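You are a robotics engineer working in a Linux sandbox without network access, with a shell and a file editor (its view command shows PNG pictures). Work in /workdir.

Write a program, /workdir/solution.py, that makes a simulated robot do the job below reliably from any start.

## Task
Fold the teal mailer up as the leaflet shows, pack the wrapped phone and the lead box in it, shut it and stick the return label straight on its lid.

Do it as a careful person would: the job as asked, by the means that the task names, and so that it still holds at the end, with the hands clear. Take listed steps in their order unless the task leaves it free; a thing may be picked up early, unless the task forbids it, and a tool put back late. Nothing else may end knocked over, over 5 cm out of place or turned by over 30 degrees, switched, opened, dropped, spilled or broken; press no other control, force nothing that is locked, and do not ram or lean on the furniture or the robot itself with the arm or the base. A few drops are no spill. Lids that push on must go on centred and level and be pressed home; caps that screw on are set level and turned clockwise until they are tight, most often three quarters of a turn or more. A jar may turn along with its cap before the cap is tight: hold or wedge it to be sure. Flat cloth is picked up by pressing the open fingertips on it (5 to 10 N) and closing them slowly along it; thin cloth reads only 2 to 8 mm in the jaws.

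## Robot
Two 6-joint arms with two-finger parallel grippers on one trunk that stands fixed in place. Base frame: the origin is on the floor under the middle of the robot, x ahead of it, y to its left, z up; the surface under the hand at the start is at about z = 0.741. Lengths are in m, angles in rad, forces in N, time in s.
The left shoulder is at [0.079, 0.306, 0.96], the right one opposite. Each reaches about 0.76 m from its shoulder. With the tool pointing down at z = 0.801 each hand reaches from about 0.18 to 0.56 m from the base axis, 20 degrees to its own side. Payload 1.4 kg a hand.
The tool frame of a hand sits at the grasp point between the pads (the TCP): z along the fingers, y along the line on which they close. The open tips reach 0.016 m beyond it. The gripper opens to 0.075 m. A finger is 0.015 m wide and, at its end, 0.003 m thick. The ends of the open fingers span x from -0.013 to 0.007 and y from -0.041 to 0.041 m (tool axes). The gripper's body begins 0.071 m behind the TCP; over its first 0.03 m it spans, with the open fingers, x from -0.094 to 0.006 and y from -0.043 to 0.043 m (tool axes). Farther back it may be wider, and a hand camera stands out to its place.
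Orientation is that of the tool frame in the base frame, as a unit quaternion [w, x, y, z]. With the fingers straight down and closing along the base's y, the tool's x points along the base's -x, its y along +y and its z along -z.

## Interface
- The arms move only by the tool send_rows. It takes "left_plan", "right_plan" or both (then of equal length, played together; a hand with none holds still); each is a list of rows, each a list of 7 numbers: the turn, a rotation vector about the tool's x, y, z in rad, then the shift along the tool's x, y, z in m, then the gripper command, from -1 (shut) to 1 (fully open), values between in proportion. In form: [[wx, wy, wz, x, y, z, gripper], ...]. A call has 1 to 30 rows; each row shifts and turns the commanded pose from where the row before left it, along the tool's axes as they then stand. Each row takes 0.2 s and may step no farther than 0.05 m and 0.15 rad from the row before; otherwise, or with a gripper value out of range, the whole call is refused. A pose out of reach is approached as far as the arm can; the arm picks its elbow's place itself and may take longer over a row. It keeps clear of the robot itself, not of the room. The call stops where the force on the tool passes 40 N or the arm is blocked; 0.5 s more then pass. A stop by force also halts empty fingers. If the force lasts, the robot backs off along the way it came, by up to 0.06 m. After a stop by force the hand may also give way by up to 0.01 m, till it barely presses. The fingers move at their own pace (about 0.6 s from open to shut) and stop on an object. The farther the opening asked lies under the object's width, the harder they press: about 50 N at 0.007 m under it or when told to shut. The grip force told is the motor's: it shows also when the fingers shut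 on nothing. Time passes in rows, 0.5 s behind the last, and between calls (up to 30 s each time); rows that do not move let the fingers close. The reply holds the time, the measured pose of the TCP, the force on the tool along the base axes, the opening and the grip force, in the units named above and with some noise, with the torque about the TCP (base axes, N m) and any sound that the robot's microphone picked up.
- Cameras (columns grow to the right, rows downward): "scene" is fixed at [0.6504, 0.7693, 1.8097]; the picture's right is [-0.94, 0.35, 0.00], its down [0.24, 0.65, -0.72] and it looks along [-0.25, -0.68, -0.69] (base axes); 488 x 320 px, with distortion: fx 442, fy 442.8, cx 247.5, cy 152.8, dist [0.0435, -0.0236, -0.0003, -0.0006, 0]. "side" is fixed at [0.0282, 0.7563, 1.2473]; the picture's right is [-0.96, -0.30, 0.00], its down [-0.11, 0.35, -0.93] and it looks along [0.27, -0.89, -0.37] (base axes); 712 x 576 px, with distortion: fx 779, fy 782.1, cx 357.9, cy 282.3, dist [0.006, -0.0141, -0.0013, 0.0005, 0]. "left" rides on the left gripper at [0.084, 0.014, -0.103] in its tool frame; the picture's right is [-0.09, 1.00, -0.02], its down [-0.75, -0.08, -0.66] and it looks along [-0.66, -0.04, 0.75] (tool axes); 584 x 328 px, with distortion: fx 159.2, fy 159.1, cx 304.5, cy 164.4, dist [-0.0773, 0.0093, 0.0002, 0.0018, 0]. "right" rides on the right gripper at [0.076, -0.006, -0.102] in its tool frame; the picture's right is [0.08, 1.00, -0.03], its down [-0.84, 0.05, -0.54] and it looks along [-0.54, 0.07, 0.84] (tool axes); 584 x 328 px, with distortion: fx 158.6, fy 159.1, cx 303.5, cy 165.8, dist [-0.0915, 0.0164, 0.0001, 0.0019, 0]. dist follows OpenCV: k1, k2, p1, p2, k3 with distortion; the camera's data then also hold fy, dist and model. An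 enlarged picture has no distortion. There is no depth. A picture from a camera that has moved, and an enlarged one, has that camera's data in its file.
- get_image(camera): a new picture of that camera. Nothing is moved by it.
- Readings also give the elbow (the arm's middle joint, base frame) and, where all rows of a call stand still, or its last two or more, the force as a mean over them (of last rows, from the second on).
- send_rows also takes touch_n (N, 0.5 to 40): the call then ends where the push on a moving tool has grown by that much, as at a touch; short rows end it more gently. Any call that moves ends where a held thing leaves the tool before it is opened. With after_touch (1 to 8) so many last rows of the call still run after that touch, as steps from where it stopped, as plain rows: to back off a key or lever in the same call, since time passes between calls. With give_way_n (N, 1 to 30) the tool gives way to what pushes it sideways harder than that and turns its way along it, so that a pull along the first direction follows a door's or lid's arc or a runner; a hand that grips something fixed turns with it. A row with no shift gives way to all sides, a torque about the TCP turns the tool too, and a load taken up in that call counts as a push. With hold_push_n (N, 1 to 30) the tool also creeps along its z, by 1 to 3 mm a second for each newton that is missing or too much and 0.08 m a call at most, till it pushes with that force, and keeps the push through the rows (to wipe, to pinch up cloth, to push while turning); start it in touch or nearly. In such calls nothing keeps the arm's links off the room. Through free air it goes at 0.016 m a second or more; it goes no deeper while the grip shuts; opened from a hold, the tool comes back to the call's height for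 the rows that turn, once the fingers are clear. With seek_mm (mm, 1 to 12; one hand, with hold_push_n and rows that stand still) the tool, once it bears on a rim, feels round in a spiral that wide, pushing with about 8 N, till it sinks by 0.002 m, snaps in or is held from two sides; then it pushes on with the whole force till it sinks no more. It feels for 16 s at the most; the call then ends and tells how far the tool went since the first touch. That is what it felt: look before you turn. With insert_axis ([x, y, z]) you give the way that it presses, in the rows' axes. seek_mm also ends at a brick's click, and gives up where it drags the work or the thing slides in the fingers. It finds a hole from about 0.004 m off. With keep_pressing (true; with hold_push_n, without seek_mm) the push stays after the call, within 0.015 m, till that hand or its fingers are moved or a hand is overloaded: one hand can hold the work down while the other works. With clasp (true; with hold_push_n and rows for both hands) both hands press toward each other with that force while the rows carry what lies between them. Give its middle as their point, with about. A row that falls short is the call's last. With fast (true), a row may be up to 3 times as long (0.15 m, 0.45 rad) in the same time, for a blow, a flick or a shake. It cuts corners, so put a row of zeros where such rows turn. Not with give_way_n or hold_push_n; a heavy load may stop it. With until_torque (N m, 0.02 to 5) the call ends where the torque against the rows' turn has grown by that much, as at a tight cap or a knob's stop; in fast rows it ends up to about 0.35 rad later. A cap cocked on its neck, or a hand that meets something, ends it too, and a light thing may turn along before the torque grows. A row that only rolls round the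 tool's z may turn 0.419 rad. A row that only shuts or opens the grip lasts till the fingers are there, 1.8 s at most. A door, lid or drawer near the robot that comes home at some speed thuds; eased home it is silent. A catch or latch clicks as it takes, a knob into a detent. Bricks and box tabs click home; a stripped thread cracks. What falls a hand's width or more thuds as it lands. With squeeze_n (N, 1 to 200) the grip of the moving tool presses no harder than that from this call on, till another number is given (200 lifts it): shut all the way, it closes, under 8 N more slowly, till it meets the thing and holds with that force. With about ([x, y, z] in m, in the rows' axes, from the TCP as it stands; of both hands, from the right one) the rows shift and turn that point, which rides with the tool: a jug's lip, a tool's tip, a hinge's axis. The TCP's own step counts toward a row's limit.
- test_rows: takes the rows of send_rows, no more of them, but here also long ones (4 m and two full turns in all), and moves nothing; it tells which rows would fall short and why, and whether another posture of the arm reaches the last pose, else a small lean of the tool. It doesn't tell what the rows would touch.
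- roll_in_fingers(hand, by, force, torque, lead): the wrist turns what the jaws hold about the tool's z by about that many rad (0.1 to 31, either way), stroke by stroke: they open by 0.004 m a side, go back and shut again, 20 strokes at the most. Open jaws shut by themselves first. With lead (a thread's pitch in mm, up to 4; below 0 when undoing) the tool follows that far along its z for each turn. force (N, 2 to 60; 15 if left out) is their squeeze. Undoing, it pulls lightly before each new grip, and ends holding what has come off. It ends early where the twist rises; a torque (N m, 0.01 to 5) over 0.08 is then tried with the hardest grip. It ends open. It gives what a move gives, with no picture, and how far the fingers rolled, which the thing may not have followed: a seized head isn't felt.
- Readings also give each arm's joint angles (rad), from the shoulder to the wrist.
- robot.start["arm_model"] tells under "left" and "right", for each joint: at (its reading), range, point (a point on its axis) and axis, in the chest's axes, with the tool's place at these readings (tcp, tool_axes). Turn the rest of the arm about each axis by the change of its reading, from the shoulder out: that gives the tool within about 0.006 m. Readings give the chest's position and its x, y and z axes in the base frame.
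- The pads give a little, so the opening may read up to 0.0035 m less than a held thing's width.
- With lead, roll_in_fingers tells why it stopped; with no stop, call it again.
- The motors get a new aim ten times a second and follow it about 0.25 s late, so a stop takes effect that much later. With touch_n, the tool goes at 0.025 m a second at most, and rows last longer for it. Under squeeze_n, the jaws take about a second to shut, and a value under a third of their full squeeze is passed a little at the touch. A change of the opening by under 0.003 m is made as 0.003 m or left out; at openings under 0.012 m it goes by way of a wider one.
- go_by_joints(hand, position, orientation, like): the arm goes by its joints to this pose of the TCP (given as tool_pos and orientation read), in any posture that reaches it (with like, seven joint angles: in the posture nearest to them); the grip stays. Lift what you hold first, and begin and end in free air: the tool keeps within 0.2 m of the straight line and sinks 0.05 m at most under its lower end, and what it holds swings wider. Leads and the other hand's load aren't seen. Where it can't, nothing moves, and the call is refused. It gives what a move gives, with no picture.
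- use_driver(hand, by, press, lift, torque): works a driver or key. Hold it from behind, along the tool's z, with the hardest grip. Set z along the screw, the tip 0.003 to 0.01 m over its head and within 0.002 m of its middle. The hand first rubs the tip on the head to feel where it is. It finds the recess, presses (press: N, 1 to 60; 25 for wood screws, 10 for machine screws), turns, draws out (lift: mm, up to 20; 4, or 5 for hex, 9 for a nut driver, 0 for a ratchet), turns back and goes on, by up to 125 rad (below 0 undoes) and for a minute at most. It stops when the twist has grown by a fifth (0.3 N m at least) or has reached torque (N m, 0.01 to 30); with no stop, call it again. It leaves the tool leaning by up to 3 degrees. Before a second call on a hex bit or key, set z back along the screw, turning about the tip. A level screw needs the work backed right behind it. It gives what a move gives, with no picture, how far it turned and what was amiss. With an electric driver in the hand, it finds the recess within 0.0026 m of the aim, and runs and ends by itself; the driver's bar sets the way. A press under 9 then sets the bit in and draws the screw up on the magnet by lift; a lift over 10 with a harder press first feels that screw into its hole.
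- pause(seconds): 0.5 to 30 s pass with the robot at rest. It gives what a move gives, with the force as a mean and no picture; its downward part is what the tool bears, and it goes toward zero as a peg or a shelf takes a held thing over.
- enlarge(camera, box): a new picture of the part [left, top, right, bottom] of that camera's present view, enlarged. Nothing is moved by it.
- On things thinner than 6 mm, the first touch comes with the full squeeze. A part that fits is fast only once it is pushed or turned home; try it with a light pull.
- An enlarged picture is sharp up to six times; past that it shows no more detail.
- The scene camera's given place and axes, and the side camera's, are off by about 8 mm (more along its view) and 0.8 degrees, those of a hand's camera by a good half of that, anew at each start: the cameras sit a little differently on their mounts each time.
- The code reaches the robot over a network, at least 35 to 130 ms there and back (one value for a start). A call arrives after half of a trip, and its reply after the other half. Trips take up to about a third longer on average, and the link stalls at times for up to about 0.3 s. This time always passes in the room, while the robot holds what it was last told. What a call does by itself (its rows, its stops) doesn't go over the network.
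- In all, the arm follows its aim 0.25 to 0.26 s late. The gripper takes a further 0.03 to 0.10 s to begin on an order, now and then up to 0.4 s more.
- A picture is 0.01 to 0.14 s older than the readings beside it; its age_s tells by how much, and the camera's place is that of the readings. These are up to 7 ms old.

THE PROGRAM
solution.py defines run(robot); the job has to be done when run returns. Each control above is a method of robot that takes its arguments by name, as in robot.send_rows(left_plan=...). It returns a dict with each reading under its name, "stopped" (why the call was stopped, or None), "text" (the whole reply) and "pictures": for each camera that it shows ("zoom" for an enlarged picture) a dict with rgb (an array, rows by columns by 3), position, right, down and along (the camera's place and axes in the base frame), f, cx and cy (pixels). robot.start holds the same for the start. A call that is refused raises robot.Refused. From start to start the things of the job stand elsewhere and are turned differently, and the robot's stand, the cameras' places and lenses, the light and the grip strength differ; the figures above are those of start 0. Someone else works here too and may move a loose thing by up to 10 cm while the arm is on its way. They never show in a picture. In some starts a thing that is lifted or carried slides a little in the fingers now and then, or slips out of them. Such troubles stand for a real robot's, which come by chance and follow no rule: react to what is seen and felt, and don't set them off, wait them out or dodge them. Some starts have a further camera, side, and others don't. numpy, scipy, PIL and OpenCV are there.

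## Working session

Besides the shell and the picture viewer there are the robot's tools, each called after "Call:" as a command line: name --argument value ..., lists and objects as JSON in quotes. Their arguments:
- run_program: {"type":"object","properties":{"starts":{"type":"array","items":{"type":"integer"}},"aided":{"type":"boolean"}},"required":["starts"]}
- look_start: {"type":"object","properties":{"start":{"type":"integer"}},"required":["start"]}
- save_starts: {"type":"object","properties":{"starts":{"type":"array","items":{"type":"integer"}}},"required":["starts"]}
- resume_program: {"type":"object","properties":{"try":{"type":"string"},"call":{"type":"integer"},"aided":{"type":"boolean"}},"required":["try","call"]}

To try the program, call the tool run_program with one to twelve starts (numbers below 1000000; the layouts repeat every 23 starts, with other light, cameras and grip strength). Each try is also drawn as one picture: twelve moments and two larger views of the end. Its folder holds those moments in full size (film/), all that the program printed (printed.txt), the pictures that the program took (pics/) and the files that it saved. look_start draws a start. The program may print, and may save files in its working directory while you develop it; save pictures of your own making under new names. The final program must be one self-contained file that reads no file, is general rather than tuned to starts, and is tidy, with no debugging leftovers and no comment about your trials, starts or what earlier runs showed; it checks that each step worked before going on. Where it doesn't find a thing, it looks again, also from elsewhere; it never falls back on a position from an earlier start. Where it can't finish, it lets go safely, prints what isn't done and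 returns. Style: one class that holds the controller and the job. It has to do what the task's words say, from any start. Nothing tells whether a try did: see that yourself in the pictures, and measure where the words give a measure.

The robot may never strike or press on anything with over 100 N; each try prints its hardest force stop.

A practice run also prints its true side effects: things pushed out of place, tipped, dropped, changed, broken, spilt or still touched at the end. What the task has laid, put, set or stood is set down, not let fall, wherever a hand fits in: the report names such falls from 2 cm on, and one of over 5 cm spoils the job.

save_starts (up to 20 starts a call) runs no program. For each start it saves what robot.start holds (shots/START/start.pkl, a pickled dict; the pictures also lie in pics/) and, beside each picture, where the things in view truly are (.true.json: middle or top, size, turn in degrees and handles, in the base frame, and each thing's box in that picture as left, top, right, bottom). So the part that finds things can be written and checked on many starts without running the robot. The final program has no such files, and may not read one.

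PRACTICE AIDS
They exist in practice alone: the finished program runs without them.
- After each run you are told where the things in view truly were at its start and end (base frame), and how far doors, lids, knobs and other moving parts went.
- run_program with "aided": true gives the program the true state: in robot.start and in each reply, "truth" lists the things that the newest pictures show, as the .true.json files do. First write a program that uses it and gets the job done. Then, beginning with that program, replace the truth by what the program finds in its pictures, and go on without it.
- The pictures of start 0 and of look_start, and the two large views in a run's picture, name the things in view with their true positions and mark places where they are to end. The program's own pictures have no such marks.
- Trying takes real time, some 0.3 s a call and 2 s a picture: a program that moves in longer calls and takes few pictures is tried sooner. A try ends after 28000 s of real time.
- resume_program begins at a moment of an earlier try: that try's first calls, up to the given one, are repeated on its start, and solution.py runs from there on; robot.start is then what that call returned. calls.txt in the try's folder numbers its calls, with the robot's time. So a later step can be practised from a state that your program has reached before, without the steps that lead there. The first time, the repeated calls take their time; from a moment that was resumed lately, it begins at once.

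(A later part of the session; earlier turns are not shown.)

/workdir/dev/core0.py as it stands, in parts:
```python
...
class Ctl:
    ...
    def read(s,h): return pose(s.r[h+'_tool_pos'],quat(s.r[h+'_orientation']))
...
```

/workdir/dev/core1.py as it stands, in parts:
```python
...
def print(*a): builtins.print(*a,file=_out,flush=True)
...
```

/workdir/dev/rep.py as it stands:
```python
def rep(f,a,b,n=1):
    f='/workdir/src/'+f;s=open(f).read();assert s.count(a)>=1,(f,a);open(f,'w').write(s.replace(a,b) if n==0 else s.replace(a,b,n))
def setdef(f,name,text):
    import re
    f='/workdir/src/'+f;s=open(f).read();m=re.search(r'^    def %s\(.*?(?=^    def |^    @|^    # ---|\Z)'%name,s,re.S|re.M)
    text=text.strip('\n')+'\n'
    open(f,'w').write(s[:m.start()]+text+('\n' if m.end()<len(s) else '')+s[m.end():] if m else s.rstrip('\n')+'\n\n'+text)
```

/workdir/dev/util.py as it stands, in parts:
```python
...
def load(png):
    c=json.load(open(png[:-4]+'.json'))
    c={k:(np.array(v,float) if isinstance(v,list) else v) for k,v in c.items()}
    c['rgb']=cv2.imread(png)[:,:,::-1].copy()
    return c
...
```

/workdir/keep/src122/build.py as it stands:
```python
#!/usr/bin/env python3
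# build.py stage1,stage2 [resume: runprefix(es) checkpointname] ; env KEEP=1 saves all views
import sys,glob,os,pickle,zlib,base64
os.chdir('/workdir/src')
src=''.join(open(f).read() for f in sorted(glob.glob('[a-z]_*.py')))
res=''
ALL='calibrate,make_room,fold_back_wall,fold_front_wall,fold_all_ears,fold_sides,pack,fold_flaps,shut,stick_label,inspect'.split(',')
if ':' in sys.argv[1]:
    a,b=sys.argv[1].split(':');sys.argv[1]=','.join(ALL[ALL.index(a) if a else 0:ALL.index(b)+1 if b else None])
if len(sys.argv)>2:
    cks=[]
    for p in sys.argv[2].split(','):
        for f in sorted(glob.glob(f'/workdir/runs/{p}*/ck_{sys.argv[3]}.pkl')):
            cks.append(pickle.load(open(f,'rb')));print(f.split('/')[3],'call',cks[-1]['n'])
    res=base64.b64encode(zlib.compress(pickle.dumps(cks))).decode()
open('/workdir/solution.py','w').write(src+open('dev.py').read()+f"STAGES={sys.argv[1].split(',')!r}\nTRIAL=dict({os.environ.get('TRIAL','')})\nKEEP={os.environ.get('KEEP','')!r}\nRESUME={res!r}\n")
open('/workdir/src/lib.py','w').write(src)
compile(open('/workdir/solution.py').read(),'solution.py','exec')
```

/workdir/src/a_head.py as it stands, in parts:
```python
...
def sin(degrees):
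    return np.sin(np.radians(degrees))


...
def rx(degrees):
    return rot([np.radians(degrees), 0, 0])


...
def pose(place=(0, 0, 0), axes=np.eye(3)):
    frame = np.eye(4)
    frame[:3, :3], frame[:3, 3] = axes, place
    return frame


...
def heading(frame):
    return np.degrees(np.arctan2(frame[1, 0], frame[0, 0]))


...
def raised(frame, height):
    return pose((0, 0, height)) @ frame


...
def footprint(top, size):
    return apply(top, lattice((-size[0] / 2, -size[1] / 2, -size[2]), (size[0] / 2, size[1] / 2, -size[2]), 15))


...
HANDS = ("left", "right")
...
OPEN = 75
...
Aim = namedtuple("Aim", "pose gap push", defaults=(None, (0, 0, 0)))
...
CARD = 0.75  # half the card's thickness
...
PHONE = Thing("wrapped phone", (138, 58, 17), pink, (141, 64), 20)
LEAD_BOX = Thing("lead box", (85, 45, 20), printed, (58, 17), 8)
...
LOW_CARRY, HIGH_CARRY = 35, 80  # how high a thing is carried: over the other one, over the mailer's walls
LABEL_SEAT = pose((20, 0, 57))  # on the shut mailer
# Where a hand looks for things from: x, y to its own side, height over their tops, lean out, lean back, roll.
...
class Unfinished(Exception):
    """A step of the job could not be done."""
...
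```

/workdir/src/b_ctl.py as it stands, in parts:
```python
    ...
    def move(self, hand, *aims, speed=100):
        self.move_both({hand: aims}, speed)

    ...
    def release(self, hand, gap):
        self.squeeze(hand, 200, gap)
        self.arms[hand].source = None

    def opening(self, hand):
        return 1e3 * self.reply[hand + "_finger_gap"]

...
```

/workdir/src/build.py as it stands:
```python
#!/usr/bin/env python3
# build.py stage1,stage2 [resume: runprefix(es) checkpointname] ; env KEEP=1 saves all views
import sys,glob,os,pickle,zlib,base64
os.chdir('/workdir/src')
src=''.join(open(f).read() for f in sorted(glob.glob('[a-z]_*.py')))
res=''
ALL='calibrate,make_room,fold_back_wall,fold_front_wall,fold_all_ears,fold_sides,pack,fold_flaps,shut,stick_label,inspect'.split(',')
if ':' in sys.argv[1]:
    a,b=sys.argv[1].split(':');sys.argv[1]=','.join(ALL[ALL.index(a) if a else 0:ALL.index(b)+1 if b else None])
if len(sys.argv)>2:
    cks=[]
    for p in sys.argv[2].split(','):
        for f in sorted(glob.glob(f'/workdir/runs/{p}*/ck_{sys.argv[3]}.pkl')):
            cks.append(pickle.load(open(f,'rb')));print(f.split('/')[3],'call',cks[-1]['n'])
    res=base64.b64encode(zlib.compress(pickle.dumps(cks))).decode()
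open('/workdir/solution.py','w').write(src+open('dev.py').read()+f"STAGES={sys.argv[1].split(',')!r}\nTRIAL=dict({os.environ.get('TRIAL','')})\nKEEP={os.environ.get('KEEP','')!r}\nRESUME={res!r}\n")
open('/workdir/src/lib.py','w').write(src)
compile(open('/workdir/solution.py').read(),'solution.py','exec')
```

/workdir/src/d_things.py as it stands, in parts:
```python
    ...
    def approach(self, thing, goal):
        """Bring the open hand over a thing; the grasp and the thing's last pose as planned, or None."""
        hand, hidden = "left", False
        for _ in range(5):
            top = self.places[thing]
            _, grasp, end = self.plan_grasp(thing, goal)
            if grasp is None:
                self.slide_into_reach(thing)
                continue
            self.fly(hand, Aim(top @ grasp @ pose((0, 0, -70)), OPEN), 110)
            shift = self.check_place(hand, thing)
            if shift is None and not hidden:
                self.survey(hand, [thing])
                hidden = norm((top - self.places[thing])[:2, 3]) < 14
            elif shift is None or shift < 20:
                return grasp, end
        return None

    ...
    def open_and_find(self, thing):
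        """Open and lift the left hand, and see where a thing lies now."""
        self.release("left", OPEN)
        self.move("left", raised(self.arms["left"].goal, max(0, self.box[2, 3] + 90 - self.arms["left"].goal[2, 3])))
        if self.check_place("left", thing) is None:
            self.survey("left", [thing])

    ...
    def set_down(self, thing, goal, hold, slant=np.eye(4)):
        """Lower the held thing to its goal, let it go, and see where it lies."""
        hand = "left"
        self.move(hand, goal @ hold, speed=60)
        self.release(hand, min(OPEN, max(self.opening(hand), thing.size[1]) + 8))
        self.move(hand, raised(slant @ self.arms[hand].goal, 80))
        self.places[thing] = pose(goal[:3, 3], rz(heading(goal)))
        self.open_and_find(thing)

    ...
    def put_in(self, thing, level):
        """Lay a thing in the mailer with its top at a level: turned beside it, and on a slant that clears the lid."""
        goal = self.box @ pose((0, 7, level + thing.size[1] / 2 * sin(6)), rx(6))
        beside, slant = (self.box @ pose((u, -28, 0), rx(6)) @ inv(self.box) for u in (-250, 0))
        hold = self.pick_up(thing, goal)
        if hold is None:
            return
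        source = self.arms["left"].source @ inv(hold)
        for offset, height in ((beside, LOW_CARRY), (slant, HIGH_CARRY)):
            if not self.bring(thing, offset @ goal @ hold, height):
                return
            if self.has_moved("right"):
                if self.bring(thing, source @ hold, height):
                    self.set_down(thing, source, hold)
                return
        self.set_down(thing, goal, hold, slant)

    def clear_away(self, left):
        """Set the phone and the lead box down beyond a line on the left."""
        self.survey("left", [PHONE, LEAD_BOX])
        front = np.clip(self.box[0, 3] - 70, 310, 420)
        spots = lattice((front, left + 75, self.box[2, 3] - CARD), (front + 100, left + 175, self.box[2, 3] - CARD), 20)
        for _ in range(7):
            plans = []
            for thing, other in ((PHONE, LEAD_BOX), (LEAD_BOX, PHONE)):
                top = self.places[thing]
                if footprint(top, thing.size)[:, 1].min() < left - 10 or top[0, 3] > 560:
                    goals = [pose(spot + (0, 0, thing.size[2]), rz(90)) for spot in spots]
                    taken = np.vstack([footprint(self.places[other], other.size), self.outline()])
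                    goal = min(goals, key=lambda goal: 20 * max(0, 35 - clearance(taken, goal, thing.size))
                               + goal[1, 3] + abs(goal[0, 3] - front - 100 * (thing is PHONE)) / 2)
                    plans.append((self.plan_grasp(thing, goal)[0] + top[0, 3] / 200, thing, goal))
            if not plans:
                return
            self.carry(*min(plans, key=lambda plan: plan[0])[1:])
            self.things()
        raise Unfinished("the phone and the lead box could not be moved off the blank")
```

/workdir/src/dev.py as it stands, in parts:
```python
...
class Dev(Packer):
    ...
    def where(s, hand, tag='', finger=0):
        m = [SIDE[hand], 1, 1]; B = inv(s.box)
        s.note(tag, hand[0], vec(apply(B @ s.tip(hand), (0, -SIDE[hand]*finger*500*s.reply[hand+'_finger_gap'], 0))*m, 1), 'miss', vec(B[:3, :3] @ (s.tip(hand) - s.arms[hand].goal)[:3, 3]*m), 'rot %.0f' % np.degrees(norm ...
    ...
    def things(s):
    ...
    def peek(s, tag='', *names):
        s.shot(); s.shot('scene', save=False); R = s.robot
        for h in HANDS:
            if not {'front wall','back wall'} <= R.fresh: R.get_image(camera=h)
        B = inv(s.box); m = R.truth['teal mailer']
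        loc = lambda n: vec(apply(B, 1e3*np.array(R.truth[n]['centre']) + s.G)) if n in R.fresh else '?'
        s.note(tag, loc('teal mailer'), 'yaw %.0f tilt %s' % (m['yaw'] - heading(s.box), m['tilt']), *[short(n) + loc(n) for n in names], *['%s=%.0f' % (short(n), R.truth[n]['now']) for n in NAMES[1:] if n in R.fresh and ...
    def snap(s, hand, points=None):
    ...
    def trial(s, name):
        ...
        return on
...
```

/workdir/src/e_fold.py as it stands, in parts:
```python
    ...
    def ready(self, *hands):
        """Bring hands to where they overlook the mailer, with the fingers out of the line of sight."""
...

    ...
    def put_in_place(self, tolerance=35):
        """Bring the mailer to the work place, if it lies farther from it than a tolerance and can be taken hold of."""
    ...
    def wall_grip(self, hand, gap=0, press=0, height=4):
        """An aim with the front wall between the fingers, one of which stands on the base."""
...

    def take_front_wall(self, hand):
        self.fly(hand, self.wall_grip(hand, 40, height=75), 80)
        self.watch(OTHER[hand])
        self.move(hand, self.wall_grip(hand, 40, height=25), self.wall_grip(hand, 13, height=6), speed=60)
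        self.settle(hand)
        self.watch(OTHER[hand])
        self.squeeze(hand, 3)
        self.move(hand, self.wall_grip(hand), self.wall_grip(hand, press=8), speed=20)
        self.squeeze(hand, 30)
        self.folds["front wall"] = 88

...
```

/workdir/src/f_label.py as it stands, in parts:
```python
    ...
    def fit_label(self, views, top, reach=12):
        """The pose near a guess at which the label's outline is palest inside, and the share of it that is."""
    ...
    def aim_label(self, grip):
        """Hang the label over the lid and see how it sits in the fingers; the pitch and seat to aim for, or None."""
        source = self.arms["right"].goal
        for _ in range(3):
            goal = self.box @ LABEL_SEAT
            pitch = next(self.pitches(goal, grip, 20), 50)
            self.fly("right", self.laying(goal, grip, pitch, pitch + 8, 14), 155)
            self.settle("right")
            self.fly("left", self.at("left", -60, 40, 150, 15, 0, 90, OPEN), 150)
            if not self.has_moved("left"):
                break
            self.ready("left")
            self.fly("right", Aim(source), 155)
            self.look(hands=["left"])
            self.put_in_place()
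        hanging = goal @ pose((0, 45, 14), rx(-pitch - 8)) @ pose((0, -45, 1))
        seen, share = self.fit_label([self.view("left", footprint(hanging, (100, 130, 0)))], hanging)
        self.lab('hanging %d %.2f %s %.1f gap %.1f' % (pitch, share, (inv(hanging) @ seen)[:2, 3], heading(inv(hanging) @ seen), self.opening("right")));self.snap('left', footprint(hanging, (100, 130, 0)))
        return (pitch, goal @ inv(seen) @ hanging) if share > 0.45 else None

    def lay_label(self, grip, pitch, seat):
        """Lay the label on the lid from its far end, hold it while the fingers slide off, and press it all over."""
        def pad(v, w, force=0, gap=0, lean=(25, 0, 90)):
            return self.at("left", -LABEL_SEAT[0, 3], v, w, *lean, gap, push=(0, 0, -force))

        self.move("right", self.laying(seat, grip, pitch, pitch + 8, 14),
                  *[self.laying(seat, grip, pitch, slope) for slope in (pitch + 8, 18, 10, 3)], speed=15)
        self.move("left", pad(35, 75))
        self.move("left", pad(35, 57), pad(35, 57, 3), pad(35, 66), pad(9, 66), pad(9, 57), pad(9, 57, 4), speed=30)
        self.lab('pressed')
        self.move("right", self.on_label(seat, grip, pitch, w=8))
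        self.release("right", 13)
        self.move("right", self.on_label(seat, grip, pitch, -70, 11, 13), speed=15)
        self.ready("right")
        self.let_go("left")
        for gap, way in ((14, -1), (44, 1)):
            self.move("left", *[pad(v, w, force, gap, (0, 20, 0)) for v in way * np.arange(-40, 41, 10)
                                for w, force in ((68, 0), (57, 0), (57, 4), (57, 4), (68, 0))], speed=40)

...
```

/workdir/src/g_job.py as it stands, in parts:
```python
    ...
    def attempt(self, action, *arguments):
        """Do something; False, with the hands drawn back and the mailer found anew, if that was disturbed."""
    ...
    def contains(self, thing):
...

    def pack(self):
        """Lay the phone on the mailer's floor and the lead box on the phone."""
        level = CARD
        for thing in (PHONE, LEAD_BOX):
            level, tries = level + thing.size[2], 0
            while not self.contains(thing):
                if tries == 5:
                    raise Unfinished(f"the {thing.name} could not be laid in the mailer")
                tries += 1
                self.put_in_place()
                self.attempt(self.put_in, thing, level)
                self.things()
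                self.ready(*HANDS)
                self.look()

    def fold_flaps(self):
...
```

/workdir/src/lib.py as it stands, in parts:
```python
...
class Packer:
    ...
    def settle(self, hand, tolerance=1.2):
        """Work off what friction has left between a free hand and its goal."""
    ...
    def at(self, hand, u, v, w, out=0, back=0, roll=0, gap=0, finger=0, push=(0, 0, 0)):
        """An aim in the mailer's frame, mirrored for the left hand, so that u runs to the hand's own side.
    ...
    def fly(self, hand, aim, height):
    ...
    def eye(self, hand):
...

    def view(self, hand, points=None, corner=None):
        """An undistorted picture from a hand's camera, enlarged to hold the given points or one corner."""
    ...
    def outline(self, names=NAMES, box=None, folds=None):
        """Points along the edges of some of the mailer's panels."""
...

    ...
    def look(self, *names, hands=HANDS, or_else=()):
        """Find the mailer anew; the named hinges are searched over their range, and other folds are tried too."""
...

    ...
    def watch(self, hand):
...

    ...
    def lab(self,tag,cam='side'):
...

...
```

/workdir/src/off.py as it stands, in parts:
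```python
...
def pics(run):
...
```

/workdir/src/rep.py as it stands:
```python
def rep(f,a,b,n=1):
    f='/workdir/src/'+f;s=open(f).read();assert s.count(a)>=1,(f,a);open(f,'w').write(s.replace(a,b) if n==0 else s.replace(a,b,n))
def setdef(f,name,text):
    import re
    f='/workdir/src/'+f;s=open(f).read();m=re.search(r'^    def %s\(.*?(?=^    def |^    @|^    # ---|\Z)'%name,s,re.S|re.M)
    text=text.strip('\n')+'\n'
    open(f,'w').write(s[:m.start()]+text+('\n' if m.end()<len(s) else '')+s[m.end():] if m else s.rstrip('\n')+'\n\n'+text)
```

```bash
cd /workdir/src; python3 - <<'E'
from rep import *
rep('d_things.py','''        self.move(hand, goal @ hold, speed=60)
        self.release(hand, min(OPEN, max(self.opening(hand), thing.size[1]) + 8))
        self.move(hand, raised(slant @ self.arms[hand].goal, 80))
''','''        self.peek('over', thing.name)
        self.move(hand, goal @ hold, speed=60)
        self.where(hand); self.snap('right', self.outline()); self.peek('down', thing.name)
        self.release(hand, min(OPEN, max(self.opening(hand), thing.size[1]) + 8))
        self.peek('open', thing.name)
        self.move(hand, raised(slant @ self.arms[hand].goal, 80))
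        self.peek('up', thing.name)
''')
rep('dev.py',"if not {'front wall','back wall'} <= R.fresh: R.get_image(camera=h)","if not {'front wall','back wall',*names} <= R.fresh: R.get_image(camera=h)")
E
./build.py pack 118_start41,118_start28 fold_sides
```

```text
118_start41 call 564
118_start28 call 520
```

Call:
resume_program --try "118_start41" --call 564 --aided true

```text
start 41: the program ran to its end; ended at 927 s after 85 calls; force stops 0; side effects: none; picture: runs/124_start41/film.png
truly, at the start (base frame, m): teal mailer middle [0.338, -0.105, 0.734], turned -84.0 degrees; wrapped phone middle [0.634, 0.129, 0.741], turned 22.0 degrees; teal mailer inside top [0.342, -0.104, 0.735], turned -84.0 degrees; lead box middle [0.483, 0.156, 0.743], turned -136.0 degrees; return label middle [0.488, -0.373, 0.808], turned -86.0 degrees; teal mailer right outer wall middle [0.351, -0.224, 0.734], turned to -0.0 degrees (shut 90.0, open 0.0); teal mailer right wall top middle [0.354, -0.255, 0.734], turned to 0.0 degrees (shut 90.0, open 0.0); teal mailer right front ear middle [0.267, -0.226, 0.734], turned to -0.0 degrees (shut 90.0, open 0.0); teal mailer right inner wall middle [0.358, -0.286, 0.734], turned to 0.0 degrees (shut 90.0, open 0.0); teal mailer right back ear middle [0.433, -0.208, 0.734], turned to 0.0 degrees (shut 90.0, open 0.0); teal mailer front wall middle [0.254, -0.114, 0.734], turned to 0.0 degrees (shut 90.0, open 0.0); teal mailer back wall middle [0.422, -0.095, 0.734], turned to -0.0 degrees (shut 90.0, open 0.0); teal mailer right lid wing middle [0.519, -0.189, 0.734], turned to 0.0 degrees (shut 90.0, open 0.0); teal mailer lid middle [0.506, -0.086, 0.734], turned to -0.0 degrees (shut 90.0, open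 0.0); label feeder middle [0.526, -0.37, 0.77], turned -86.0 degrees; teal mailer left outer wall middle [0.324, 0.015, 0.734], turned to -0.0 degrees (shut 90.0, open 0.0)
truly, at the end (base frame, m): teal mailer middle [0.439, 0.071, 0.734], turned -87.0 degrees; wrapped phone middle [0.442, 0.073, 0.743], turned 88.0 degrees; teal mailer inside top [0.443, 0.071, 0.735], turned -87.0 degrees; lead box middle [0.434, 0.072, 0.762], turned -94.0 degrees; return label middle [0.488, -0.373, 0.808], turned -86.0 degrees; teal mailer left wall top middle [0.434, 0.159, 0.792], turned to 89.4 degrees (shut 90.0, open 0.0); teal mailer left lid wing middle [0.493, 0.178, 0.848], turned to -3.4 degrees (shut 90.0, open 0.0); teal mailer left front ear middle [0.402, 0.157, 0.761], turned to 89.5 degrees (shut 90.0, open 0.0); teal mailer left outer wall middle [0.434, 0.162, 0.763], turned to 89.6 degrees (shut 90.0, open 0.0); teal mailer left inner wall middle [0.434, 0.157, 0.763], turned to 91.0 degrees (shut 90.0, open 0.0); teal mailer right wall top middle [0.444, -0.018, 0.792], turned to 88.8 degrees (shut 90.0, open 0.0); teal mailer right front ear middle [0.412, -0.019, 0.761], turned to 89.5 degrees (shut 90.0, open 0.0); teal mailer left back ear middle [0.465, 0.161, 0.762], turned to 89.5 degrees (shut 90.0, open 0.0); teal mailer right outer wall middle [0.444, -0.02, 0.763], turned to 89.6 degrees (shut 90.0, open 0.0); teal mailer right lid wing middle [0.504, -0.03, 0.848], turned to -0.9 degrees (shut 90.0, open 0.0); teal mailer right inner wall middle [0.444, -0.015, 0.763], turned to 91.6 degrees (shut 90.0, open 0.0)
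truly, parts that move: teal mailer right outer wall turns from 90 (shut) to 0 (open) degrees: -0 at the start, -0 to 90.4 on the way, 89.6 at the end; teal mailer right wall top turns from 90 (shut) to 0 (open) degrees: 0 at the start, 0 to 102.9 on the way, 88.8 at the end; teal mailer right front ear turns from 90 (shut) to 0 (open) degrees: -0 at the start, -18.3 to 153.4 on the way, 89.5 at the end; teal mailer right inner wall turns from 90 (shut) to 0 (open) degrees: 0 at the start, 0 to 108.1 on the way, 91.6 at the end; teal mailer right back ear turns from 90 (shut) to 0 (open) degrees: 0 at the start, -8 to 152.2 on the way, 89.5 at the end; teal mailer front wall turns from 90 (shut) to 0 (open) degrees: 0 at the start, 0 to 145.9 on the way, 89.1 at the end; teal mailer back wall turns from 90 (shut) to 0 (open) degrees: -0 at the start, -0 to 150.4 on the way, 89 at the end; teal mailer right lid wing turns from 90 (shut) to 0 (open) degrees: 0 at the start, -4.1 to 0.6 on the way, -0.9 at the end
```

```bash
cd /workdir; grep -v "watch\|look\|things" runs/124_start41/out.txt | cut -c1-150; ls runs/124_start41/s*.png | sed 's/.*\///' | tr '\n' ' '; n=($(grep " l (" runs/124_start41/out.txt | sed 's/^\[\([0-9]*\).*/\1/')); dev/M 124_start41 2 600 $((n[0]+1)) $((n[0]+2)) $((n[1]+1)) $((n[1]+2))
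```

```text
[575 t852 c1] grasp wrapped phone [  0.    0.  -12.    3.1   0.    0. ] 58.0
[590 t866 c2] over (3,-1,0) yaw -0 tilt 0 wp(1,-23,83) fw=89 bw=89
[591 t869 c2]  l (0.7,3.7,6.1) miss (1,-5,-3) rot 1 F (1,-4,-0) gap 58.0 fw=89 bw=88 lfe=90 lbe=90 low=90 lwt=90 liw=91 rfe=90 rbe=90 row=90 riw=92
[594 t869 c2] down (5,1,0) yaw 4 tilt 0 wp(4,3,11) fw=89 bw=88
[597 t872 c2] open (7,-1,0) yaw 6 tilt 0 wp(5,4,9) fw=89 bw=88
[600 t874 c2] up (4,-6,0) yaw 3 tilt 0 wp(2,-3,9) fw=89 bw=89
[615 t895 c3] grasp lead box [  0.    0.  -15.    3.1   0.    0. ] 42.9
[629 t909 c4] over (4,-3,0) yaw 0 tilt 0 lb(-2,-23,90) fw=89 bw=89
[630 t912 c4]  l (0.4,5.7,22.1) miss (0,-3,-3) rot 1 F (2,-4,1) gap 42.9 fw=89 bw=89 lfe=90 low=90 lwt=89 liw=91 rfe=90 rbe=90 row=90 rwt=89 riw=92
[633 t912 c4] down (-1,8,0) yaw 7 tilt 0 lb(-0,5,30) fw=89 bw=89
[636 t913 c4] open (-1,8,0) yaw 7 tilt 0 lb(-0,5,28) fw=89 bw=89
[639 t915 c4] up (-6,-1,0) yaw 5 tilt 0 lb(-7,-6,28) fw=89 bw=89
[643 t919 c4] astray left False [-7.3  4.2 -9.1]
[649 t927 c4] == checkpoint pack call 649
s0589.png s0592.png s0593.png s0596.png s0599.png s0628.png s0631.png s0632.png s0635.png s0638.png 
```

View /workdir/view/a.png

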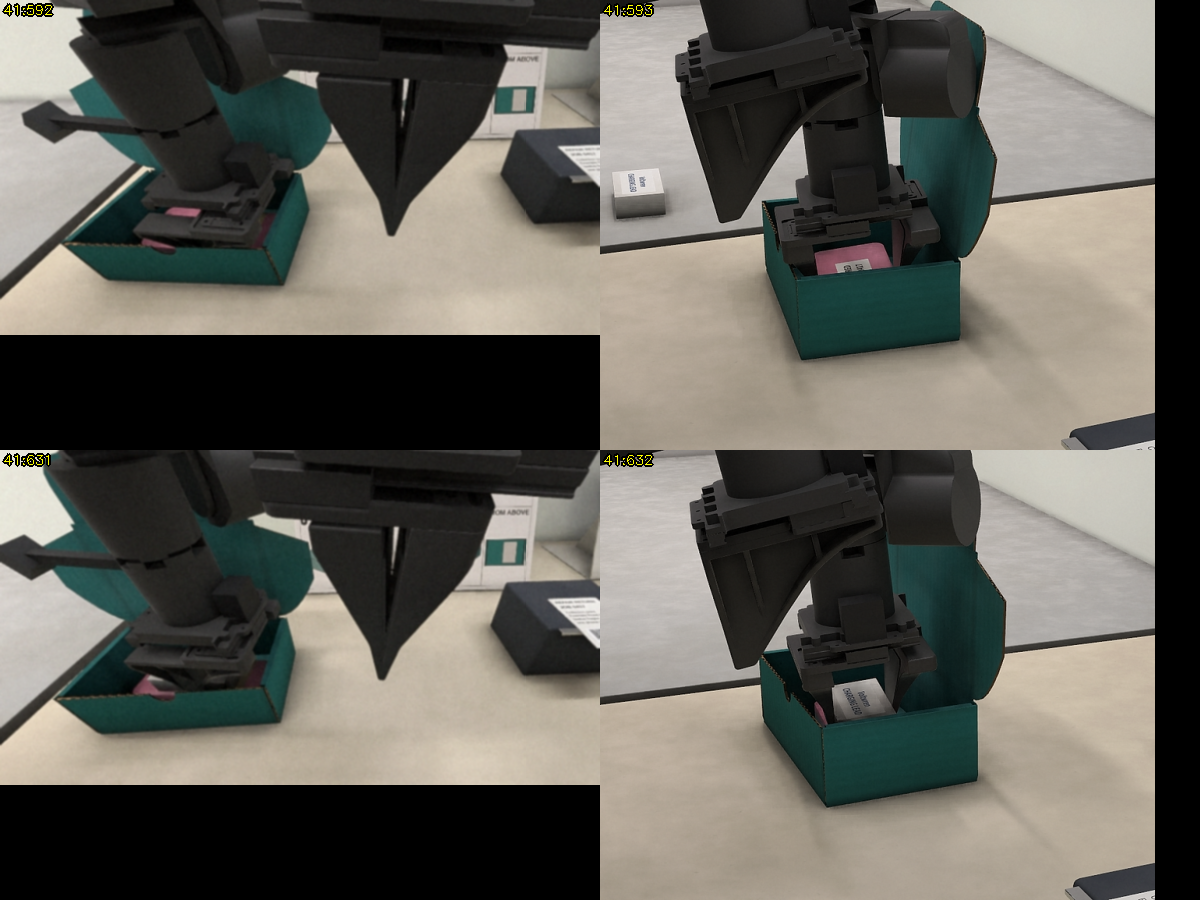

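```bash
cd /workdir; dev/T <<'E'
import subprocess
L=[]
for d in sorted(glob.glob('/workdir/runs/123_*')):
    run=d.split('/')[-1];C=[l.split() for l in open(d+'/calls.txt') if l[0].isdigit()]
    en=[int(c[0]) for c in C if c[3]=='enlarge'];t=[int(c[0]) for c in C if c[3]=='test_rows'][-1]
    P=pics(run);assert len(P)==len(en)
    k=[i for i,n in enumerate(en) if n>t and en[i-1]==n-1][0]
    L.append('%s:%d'%(run[9:],P[k]['n']))
print(L);subprocess.run(['/workdir/dev/P','123','b','3','480']+L)
E
```

```text
['232:708', '236:777', '238:735', '240:761', '243:838', '244:719', '245:726', '249:803', '250:776', '251:761', '252:771']
```

View /workdir/view/b.png

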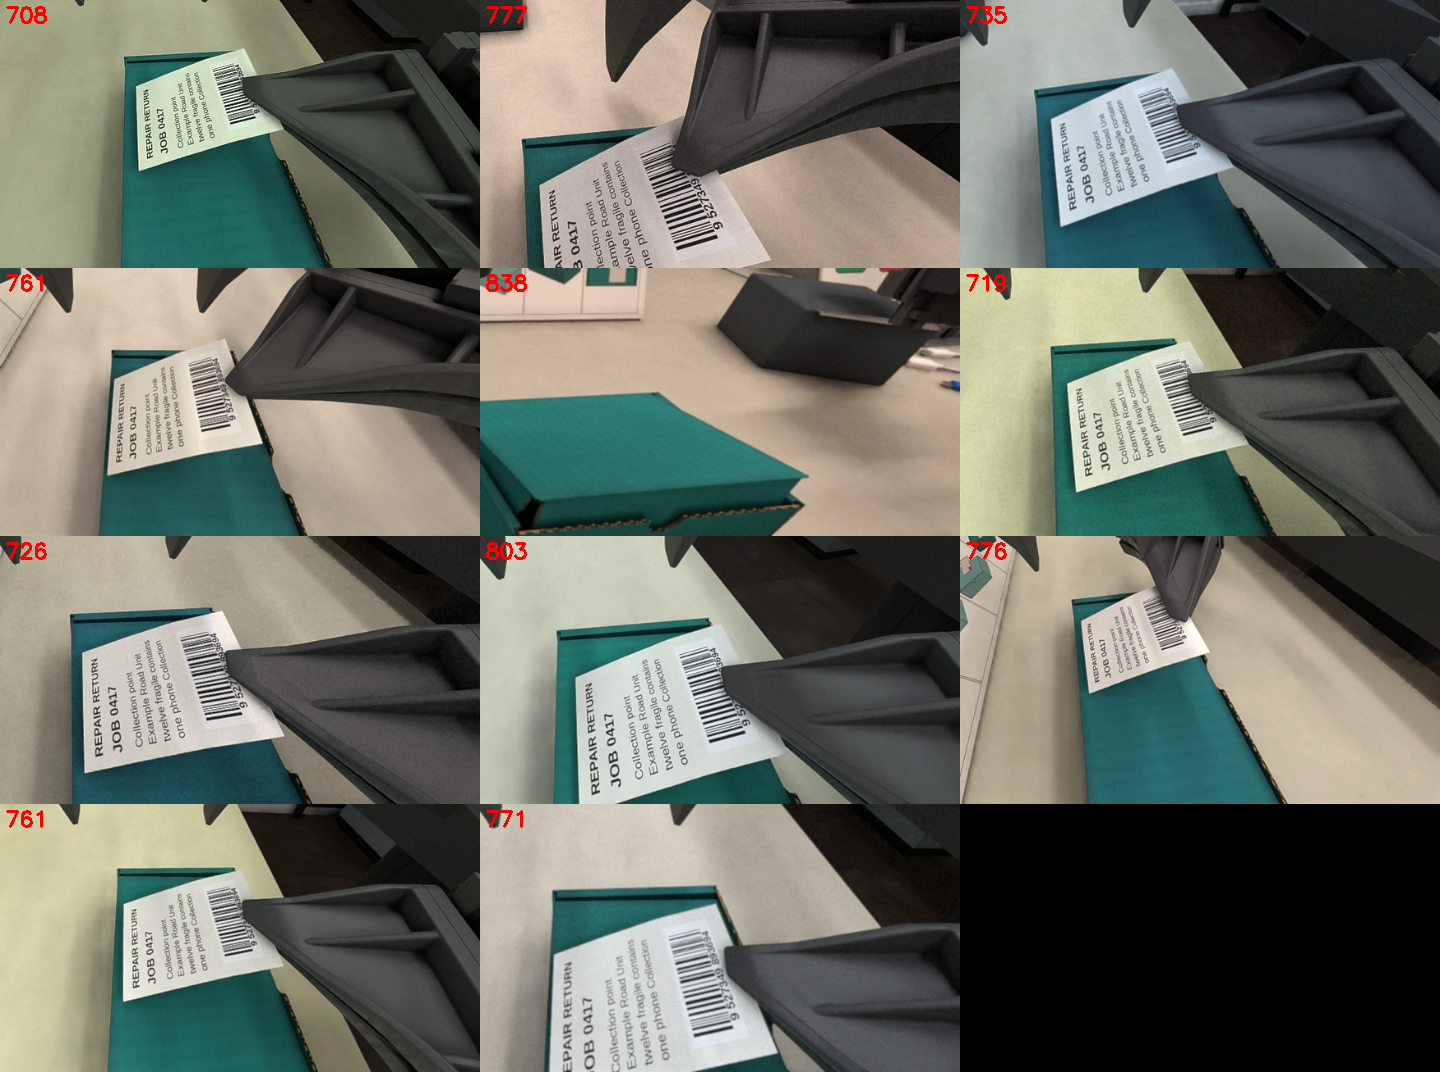

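```bash
cd /workdir; ls runs/123_start236/pics | head -8; dev/T <<'E'
import os
M={}
for d in glob.glob('/workdir/runs/*_start*'):
    s=int(d.split('start')[1])
    if not os.path.exists(d+'/calls.txt'): continue
    for h in HANDS:
        for f in sorted(glob.glob(d+'/pics/00[0-3]_%s.json'%h))[:1]:
            c=json.load(open(f))
            if c['position'][2]>1.03 and abs(c['along'][1])<.2 and int(d.split('/')[-1][:3]) in (111,112,118,121,122,123): M[s,h]=np.degrees(np.arctan2(c['along'][0],-c['along'][2]))
for h in HANDS: print(h,[(s,round(a)) for (s,k),a in sorted(M.items(),key=lambda x:x[1]) if k==h])
R=[]
for f in glob.glob('/workdir/runs/*/ck_calibrate.pkl'):
    for a in pickle.load(open(f,'rb'))['d']['arms'].values():
        if hasattr(a,'mount') and a.mount[2,3]<-50: R.append(np.r_[a.mount[:3,3],np.degrees([np.arctan2(-a.mount[0,2],a.mount[2,2]),np.arcsin(a.mount[1,2]),np.arcsin(a.mount[1,1])]),*([a.lens[0],*a.lens[1]] if hasattr(a,'lens') and len(a.lens)==3 and np.size(a.lens[1])==2 else [np.nan]*3)])
print(np.nanpercentile(R,[0,5,50,95,100],axis=0))
E
```

```text
000_left.json
000_left.png
000_right.json
000_right.png
000_scene.json
000_scene.png
000_side.json
000_side.png
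left [(39, 32), (33, 32), (5, 33), (19, 33), (234, 33), (129, 33), (248, 33), (43, 34), (231, 34), (38, 34), (3, 34), (239, 34), (125, 34), (18, 34), (40, 34), (30, 35), (36, 35), (121, 35), (232, 35), (241, 35), (13, 35), (251, 35), (250, 36), (135, 36), (32, 37), (136, 37), (123, 37), (41, 37), (23, 37), (235, 38), (115, 38), (35, 38), (240, 38), (37, 38), (244, 39), (31, 39), (15, 39), (238, 39), (128, 39), (44, 39), (242, 39), (24, 39), (236, 39), (29, 40), (246, 40), (25, 40), (237, 40), (14, 40), (137, 40), (0, 40), (233, 40), (7, 40), (230, 40), (9, 40), (21, 40), (243, 40), (134, 40), (117, 41), (27, 41), (247, 41), (249, 41), (34, 41), (245, 41), (26, 41), (130, 42), (252, 42), (28, 42), (4, 42)]
right [(23, 32), (0, 32), (239, 32), (39, 33), (238, 33), (125, 33), (232, 33), (245, 33), (35, 33), (25, 33), (241, 33), (248, 34), (252, 34), (3, 34), (233, 34), (236, 34), (31, 34), (230, 34), (4, 34), (130, 35), (28, 35), (251, 35), (135, 35), (41, 35), (136, 36), (29, 36), (117, 36), (128, 36), (36, 36), (129, 36), (240, 36), (137, 36), (115, 37), (235, 37), (27, 37), (38, 37), (15, 37), (34, 38), (244, 38), (30, 38), (14, 38), (243, 38), (44, 38), (246, 38), (234, 39), (7, 39), (121, 39), (247, 39), (32, 39), (43, 39), (231, 39), (24, 39), (19, 39), (40, 39), (123, 40), (249, 40), (9, 40), (242, 40), (5, 41), (237, 41), (37, 41), (250, 41), (18, 41), (33, 42), (13, 42), (26, 42), (134, 42), (21, 43)]
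[[  75.1  -14.5 -123.6   32.6   -7.5  -10.4  150.9  274.5  154.2]
 [  76.3  -12.3 -123.3   32.9   -6.5   -9.7  154.7  281.7  154.2]
 [  82.3    0.8 -120.2   38.4   -0.2    0.3  174.2  290.3  163.8]
 [  86.3   15.3 -117.4   42.1    6.9    8.5  197.8  304.2  172.3]
 [  89.6   15.9 -116.8   42.7    7.6    9.6  286.9  305.4  173.8]]
```

```bash
cd /workdir/src; python3 - <<'E'
from rep import *
rep('d_things.py','''            self.fly(hand, Aim(top @ grasp @ pose((0, 0, -70)), OPEN), 110)''','''            self.fly(hand, Aim(top @ grasp @ pose((10, 0, -70)), OPEN), 110)''')
rep('d_things.py','''        self.move("left", raised(self.arms["left"].goal, max(0, self.box[2, 3] + 90 - self.arms["left"].goal[2, 3])))
''','''        spot = raised(self.arms["left"].goal, max(0, self.box[2, 3] + 90 - self.arms["left"].goal[2, 3]))
        self.move("left", spot, spot @ pose((15, 0, 0)))
''')
rep('d_things.py','''        self.release(hand, min(OPEN, max(self.opening(hand), thing.size[1]) + 8))
        self.peek('open', thing.name)
        self.move(hand, raised(slant @ self.arms[hand].goal, 80))
''','''        self.release(hand, min(OPEN, max(self.opening(hand), PHONE.size[1]) + 8))
        self.peek('open', thing.name)
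        self.move(hand, raised(goal @ hold, 20), raised(slant @ goal @ hold, 80), speed=80)
''')
rep('d_things.py','''        """Lay a thing in the mailer with its top at a level: turned beside it, and on a slant that clears the lid."""
        goal = self.box @ pose((0, 7, level + thing.size[1] / 2 * sin(6)), rx(6))
        beside, slant = (self.box @ pose((u, -28, 0), rx(6)) @ inv(self.box) for u in (-250, 0))
''','''        """Lay a thing on a level in the mailer: turned beside it, and front edge first to keep clear of the lid."""
        _, width, height = thing.size
        goal = self.box @ pose((0, PACKED - width / 2, level + 1), rx(13)) @ pose((0, width / 2, height))
        beside, slant = (self.box @ pose((u, -28, 0)) @ inv(self.box) for u in (-250, 0))
''')
rep('d_things.py','''    def clear_away(self, left):
''','''    def nudge(self, thing):
        """Slide a thing that lies too near a wall of the mailer to its place, with the fingertips on its top."""
        def pad(u, v, above=0, force=0):
            return self.at("left", -u, v, top[2] + above, 20, 20, 90, push=(0, 0, -force))

        top = (inv(self.box) @ self.places[thing])[:3, 3]
        start, end = top[:2] + (0, 6), (0, PACKED + 6)
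        self.fly("left", pad(start[0], start[1] - 15, 45), 90)
        self.settle("left")
        self.watch("right")
        self.peek('nudge', thing.name)
        self.move("left", pad(*start, 2), pad(*start, 0, 4), pad(*end, 0, 4), pad(*end), pad(*end, 12), speed=30)
        self.peek('nudged', 'wrapped phone', thing.name)
        self.move("left", self.at("left", 0, -22, 90, 0, 13, 90))
        self.open_and_find(thing)

    def clear_away(self, left):
''')
rep('a_head.py','''LABEL_SEAT = ''','''PACKED = 9  # the v of what lies in the mailer: toward the back, out of the tuck flap's way
LABEL_SEAT = ''')
rep('g_job.py','''    def pack(self):
        """Lay the phone on the mailer's floor and the lead box on the phone."""
        level = CARD
        for thing in (PHONE, LEAD_BOX):
            level, tries = level + thing.size[2], 0
            while not self.contains(thing):
                if tries == 5:
                    raise Unfinished(f"the {thing.name} could not be laid in the mailer")
                tries += 1
                self.put_in_place()
                self.attempt(self.put_in, thing, level)
                self.things()
                self.ready(*HANDS)
                self.look()
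''','''    def leaves_room(self, thing):
        """Whether a thing lies in the mailer, clear of where the lid's wings and tuck flap are to go."""
        u, v, _ = footprint(inv(self.box) @ self.places[thing], thing.size).T
        return self.contains(thing) and abs(u).max() < 81 and v.min() > -32

    def pack(self):
        """Lay the phone on the mailer's floor and the lead box on the phone."""
        for thing, level in ((PHONE, CARD), (LEAD_BOX, CARD + PHONE.size[2])):
            for _ in range(5):
                if self.leaves_room(thing):
                    break
                if self.contains(thing):
                    self.attempt(self.nudge, thing)
                else:
                    self.put_in_place()
                    self.attempt(self.put_in, thing, level)
                self.things()
                self.ready(*HANDS)
                self.look()
            if not self.contains(thing):
                raise Unfinished(f"the {thing.name} could not be laid in the mailer")
''')
rep('d_things.py','''        beside, slant = (self.box @ pose((u, -28, 0)) @ inv(self.box) for u in (-250, 0))
''','''        beside, slant = (self.box @ pose((u, -28, 0)) @ inv(self.box) for u in (-250, 0))
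        if thing is LEAD_BOX and self.trial('askew'): goal = self.box @ pose((12, -24, 0)) @ inv(self.box) @ goal; slant = np.eye(4)  # dev
        if thing is PHONE and self.trial('askewp'): goal = self.box @ pose((-13, -4, 0)) @ inv(self.box) @ goal  # dev
''')
rep('e_fold.py','''        self.move(hand, self.wall_grip(hand, 40, height=25), self.wall_grip(hand, 13, height=6), speed=60)
''','''        way = [(40, 48), (17, 38)] if self.folds["right wall top"] >= 85 else [(40, 25)]  # past the contents, if any
        self.move(hand, *[self.wall_grip(hand, gap, height=height) for gap, height in way + [(13, 6)]], speed=60)
''')
E
grep -n "take_front_wall\|def tow" *.py | grep -v lib.py; sed -n 31,53p e_fold.py; grep -h hanging ../runs/1[12]*/out.txt | cut -c1-120 | tail -20
```

```text
e_fold.py:31:    def tow(self):
e_fold.py:34:        self.take_front_wall(hand)
e_fold.py:289:    def take_front_wall(self, hand):
e_fold.py:322:        self.take_front_wall(OTHER[hand])
e_fold.py:353:        self.take_front_wall(OTHER[hand])
e_fold.py:519:        self.take_front_wall(OTHER[hand])
    def tow(self):
        """Slide the mailer to the work place by its upright front wall."""
        hand = min(HANDS, key=lambda hand: round(self.shortfall(hand, self.wall_grip(hand, height=80).pose)))
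        self.take_front_wall(hand)
        self.move(hand, self.wall_grip(hand))
        self.box = self.bench
        self.move(hand, self.wall_grip(hand, height=6), speed=40)
        self.leave_front_wall(hand)
        self.ready(*HANDS)
        self.look()

    def shove(self):
        """Slide the shut mailer to the work place with the left fingertips on its lid."""
        def pads(w, force=0):
            return self.at("left", 0, -10, w, 0, 20, 0, 70, push=(0, 0, -force))

        self.fly("left", pads(80), 110)
        self.move("left", pads(58), pads(58, 4), speed=40)
        self.box = self.bench
        self.move("left", pads(58, 4), pads(58), pads(80), speed=40)
        self.ready("left")
        self.look(hands=["left"])

[792 t1176 c35] hanging 20 0.86 [ 0.6 -5.3] -0.0 gap 0.4 label (21,-1,92) 0 tilt 28 [0.814, 0.854] lid (1,-2,56) 91.5
[713 t1101 c32] hanging 20 0.85 [-8.3  4.2] 0.1 gap 0.3 label (10,6,90) 1 tilt 28 [0.801, 0.841] lid (1,-1,56) 91.5
[748 t1134 c34] hanging 20 0.79 [1.3 1.9] -1.2 gap 0.4 label (22,6,86) -1 tilt 28 [0.807, 0.847] lid (1,-1,55) 91.4
[733 t1132 c34] hanging 20 0.82 [2.1 1.8] -0.3 gap 0.3 label (19,5,91) -0 tilt 28 [0.813, 0.853] lid (1,0,56) 91.5
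[712 t1108 c32] hanging 30 0.74 [6.3 8.8] -0.6 gap 0.0 label (23,16,96) 1 tilt 37 [0.82, 0.872] lid (-1,-1,55) 91.5
[806 t1210 c40] hanging 20 0.78 [-1.9  3. ] -0.6 gap 0.1 label (17,6,88) -0 tilt 28 [0.808, 0.848] lid (2,-2,56) 91.2
[727 t1083 c33] hanging 20 0.82 [-4.5  2.1] 2.4 gap 0.3 label (15,5,88) 3 tilt 28 [0.8, 0.84] lid (0,-2,56) 91.5
[700 t1116 c32] hanging 25 0.82 [6.4 3.5] -0.6 gap 0.3 label (25,9,91) 0 tilt 33 [0.809, 0.856] lid (2,-1,56) 91.5
[743 t1122 c39] hanging 30 0.75 [-1.5  0.6] -1.5 gap 0.3 label (18,10,95) 0 tilt 37 [0.8, 0.852] lid (2,0,56) 91.0
[804 t1175 c42] hanging 20 0.75 [ 0.3 -2. ] -1.7 gap 0.3 label (22,4,89) -1 tilt 28 [0.802, 0.843] lid (3,-1,56) 91.4
[803 t1157 c43] hanging 30 0.67 [4.5 2.9] -2.1 gap 0.4 label (25,11,95) -1 tilt 38 [0.808, 0.862] lid (3,-1,56) 91.4
[874 t1306 c50] hanging 20 0.58 [11.7 12. ] -3.1 gap 0.3 label (26,15,93) -3 tilt 27 [0.808, 0.847] lid (3,-1,56) 91.5
[749 t1109 c42] hanging 20 0.77 [1.2 3.1] -0.6 gap 0.4 label (19,7,89) -0 tilt 28 [0.816, 0.856] lid (1,-1,56) 91.3
[923 t1478 c49] hanging 20 0.76 [3.9 0.8] -1.7 gap 0.3 label (24,5,90) -1 tilt 28 [0.819, 0.859] lid (1,-0,56) 91.4
[822 t1251 c45] hanging 20 0.57 [-3.3  3.5] 1.2 gap 0.5 label (13,7,98) 2 tilt 27 [0.823, 0.863] lid (4,-2,56) 91.5
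[880 t1346 c47] hanging 20 0.77 [ 1.2 -0.1] -0.0 gap 0.3 label (20,3,87) 1 tilt 28 [0.806, 0.846] lid (1,-0,55) 91.1
[806 t1192 c41] hanging 25 0.68 [ 2.5 -2.4] -0.6 gap 0.3 label (24,5,87) -1 tilt 33 [0.811, 0.858] lid (3,-1,56) 91.5
[805 t1175 c42] hanging 30 0.86 [-2.5  2.4] -0.5 gap 0.2 label (18,10,93) -1 tilt 37 [0.812, 0.865] lid (2,-1,55) 91.3
[1122 t1492 c52] hanging 20 0.77 [1.3 1.4] -1.3 gap 0.3 label (22,4,89) -0 tilt 28 [0.804, 0.844] lid (2,0,56) 92.0
[836 t1246 c44] hanging 30 0.86 [4.4 3.7] -1.2 gap 0.3 label (24,11,95) -0 tilt 37 [0.803, 0.856] lid (3,-4,56) 91.5
```

```bash
cd /workdir/src; python3 - <<'E'
from rep import *
rep('f_label.py','''        source = self.arms["right"].goal
        for _ in range(3):
            goal = self.box @ LABEL_SEAT''','''        source, lookouts = self.arms["right"].goal, ((-35, 40, 150, 5), (-20, 20, 185, 10))
        for _ in range(3):
            goal = self.box @ LABEL_SEAT''')
rep('f_label.py','''            self.fly("left", self.at("left", -60, 40, 150, 15, 0, 90, OPEN), 150)
''','''            self.fly("left", self.at("left", *lookouts[0], 0, 90, OPEN), 150)
''')
s=open('f_label.py').read();a=s.index('        seen, share = self.fit_label([self.view("left", footprint(hanging');b=s.index('    def lay_label')
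s=s[:a]+'''        for lookout in lookouts:
            self.move("left", self.at("left", *lookout, 0, 90, OPEN))
            seen, share = self.fit_label([self.view("left", footprint(hanging, (100, 130, 0)))], hanging, 15)
            self.lab('hanging %d %.2f %s %.1f gap %.1f' % (pitch, share, (inv(hanging) @ seen)[:2, 3], heading(inv(hanging) @ seen), self.opening("right")));self.snap('left', footprint(hanging, (100, 130, 0)))
            if self.trial('blind'): continue  # dev
            if share > 0.45:
                return pitch, goal @ inv(seen) @ hanging
        return None

'''+s[b:]
open('f_label.py','w').write(s)
E
TRIAL="askew=1,askewp=1" ./build.py pack:shut 118_start41,118_start28 fold_sides
```

```text
118_start41 call 564
118_start28 call 520
```

Call:
resume_program --try "118_start41" --call 564 --aided true

```text
start 41: the program ran to its end; ended at 1409 s after 420 calls; force stops 1, the hardest at 111 N; side effects: none; picture: runs/125_start41/film.png
truly, at the start (base frame, m): teal mailer middle [0.338, -0.105, 0.734], turned -84.0 degrees; wrapped phone middle [0.634, 0.129, 0.741], turned 22.0 degrees; teal mailer inside top [0.342, -0.104, 0.735], turned -84.0 degrees; lead box middle [0.483, 0.156, 0.743], turned -136.0 degrees; return label middle [0.488, -0.373, 0.808], turned -86.0 degrees; teal mailer right outer wall middle [0.351, -0.224, 0.734], turned to -0.0 degrees (shut 90.0, open 0.0); teal mailer right wall top middle [0.354, -0.255, 0.734], turned to 0.0 degrees (shut 90.0, open 0.0); teal mailer right front ear middle [0.267, -0.226, 0.734], turned to -0.0 degrees (shut 90.0, open 0.0); teal mailer right inner wall middle [0.358, -0.286, 0.734], turned to 0.0 degrees (shut 90.0, open 0.0); teal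 mailer right back ear middle [0.433, -0.208, 0.734], turned to 0.0 degrees (shut 90.0, open 0.0); teal mailer front wall middle [0.254, -0.114, 0.734], turned to 0.0 degrees (shut 90.0, open 0.0); teal mailer back wall middle [0.422, -0.095, 0.734], turned to -0.0 degrees (shut 90.0, open 0.0); teal mailer right lid wing middle [0.519, -0.189, 0.734], turned to 0.0 degrees (shut 90.0, open 0.0); teal mailer lid middle [0.506, -0.086, 0.734], turned to -0.0 degrees (shut 90.0, open 0.0); label feeder middle [0.526, -0.37, 0.77], turned -86.0 degrees; teal mailer left outer wall middle [0.324, 0.015, 0.734], turned to -0.0 degrees (shut 90.0, open 0.0)
truly, at the end (base frame, m): teal mailer middle [0.428, 0.066, 0.734], turned -97.0 degrees; wrapped phone middle [0.448, 0.067, 0.743], turned 82.0 degrees; lead box middle [0.396, 0.097, 0.756], turned -110.0 degrees; return label middle [0.488, -0.373, 0.808], turned -86.0 degrees; teal mailer right wall top middle [0.418, -0.022, 0.792], turned to 88.6 degrees (shut 90.0, open 0.0); teal mailer left wall top middle [0.439, 0.154, 0.792], turned to 89.1 degrees (shut 90.0, open 0.0); teal mailer right lid wing middle [0.413, -0.015, 0.791], turned to 90.9 degrees (shut 90.0, open 0.0); teal mailer left lid wing middle [0.433, 0.147, 0.792], turned to 93.2 degrees (shut 90.0, open 0.0); teal mailer right front ear middle [0.386, -0.018, 0.762], turned to 89.5 degrees (shut 90.0, open 0.0); teal mailer left outer wall middle [0.439, 0.156, 0.763], turned to 89.6 degrees (shut 90.0, open 0.0); teal mailer right outer wall middle [0.417, -0.024, 0.763], turned to 89.6 degrees (shut 90.0, open 0.0); teal mailer left inner wall middle [0.439, 0.152, 0.763], turned to 90.9 degrees (shut 90.0, open 0.0); teal mailer left back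 ear middle [0.47, 0.15, 0.761], turned to 89.5 degrees (shut 90.0, open 0.0); teal mailer tuck flap middle [0.378, 0.072, 0.805], turned to 102.3 degrees (shut 90.0, open 0.0); teal mailer lid middle [0.432, 0.066, 0.811], turned to 68.7 degrees (shut 90.0, open 0.0); teal mailer front wall middle [0.372, 0.073, 0.762], turned to 89.0 degrees (shut 90.0, open 0.0)
truly, parts that move: teal mailer right outer wall turns from 90 (shut) to 0 (open) degrees: -0 at the start, -0 to 89.6 on the way, 89.6 at the end; teal mailer right wall top turns from 90 (shut) to 0 (open) degrees: 0 at the start, 0 to 88.8 on the way, 88.6 at the end; teal mailer right front ear turns from 90 (shut) to 0 (open) degrees: -0 at the start, -0 to 89.5 on the way, 89.5 at the end; teal mailer right inner wall turns from 90 (shut) to 0 (open) degrees: 0 at the start, 0 to 91.6 on the way, 91.3 at the end; teal mailer right back ear turns from 90 (shut) to 0 (open) degrees: 0 at the start, 0 to 89.5 on the way, 89.5 at the end; teal mailer front wall turns from 90 (shut) to 0 (open) degrees: 0 at the start, 0 to 91.3 on the way, 89 at the end; teal mailer back wall turns from 90 (shut) to 0 (open) degrees: -0 at the start, -0 to 91.3 on the way, 90.5 at the end; teal mailer right lid wing turns from 90 (shut) to 0 (open) degrees: 0 at the start, -0.9 to 159 on the way, 90.9 at the end
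```

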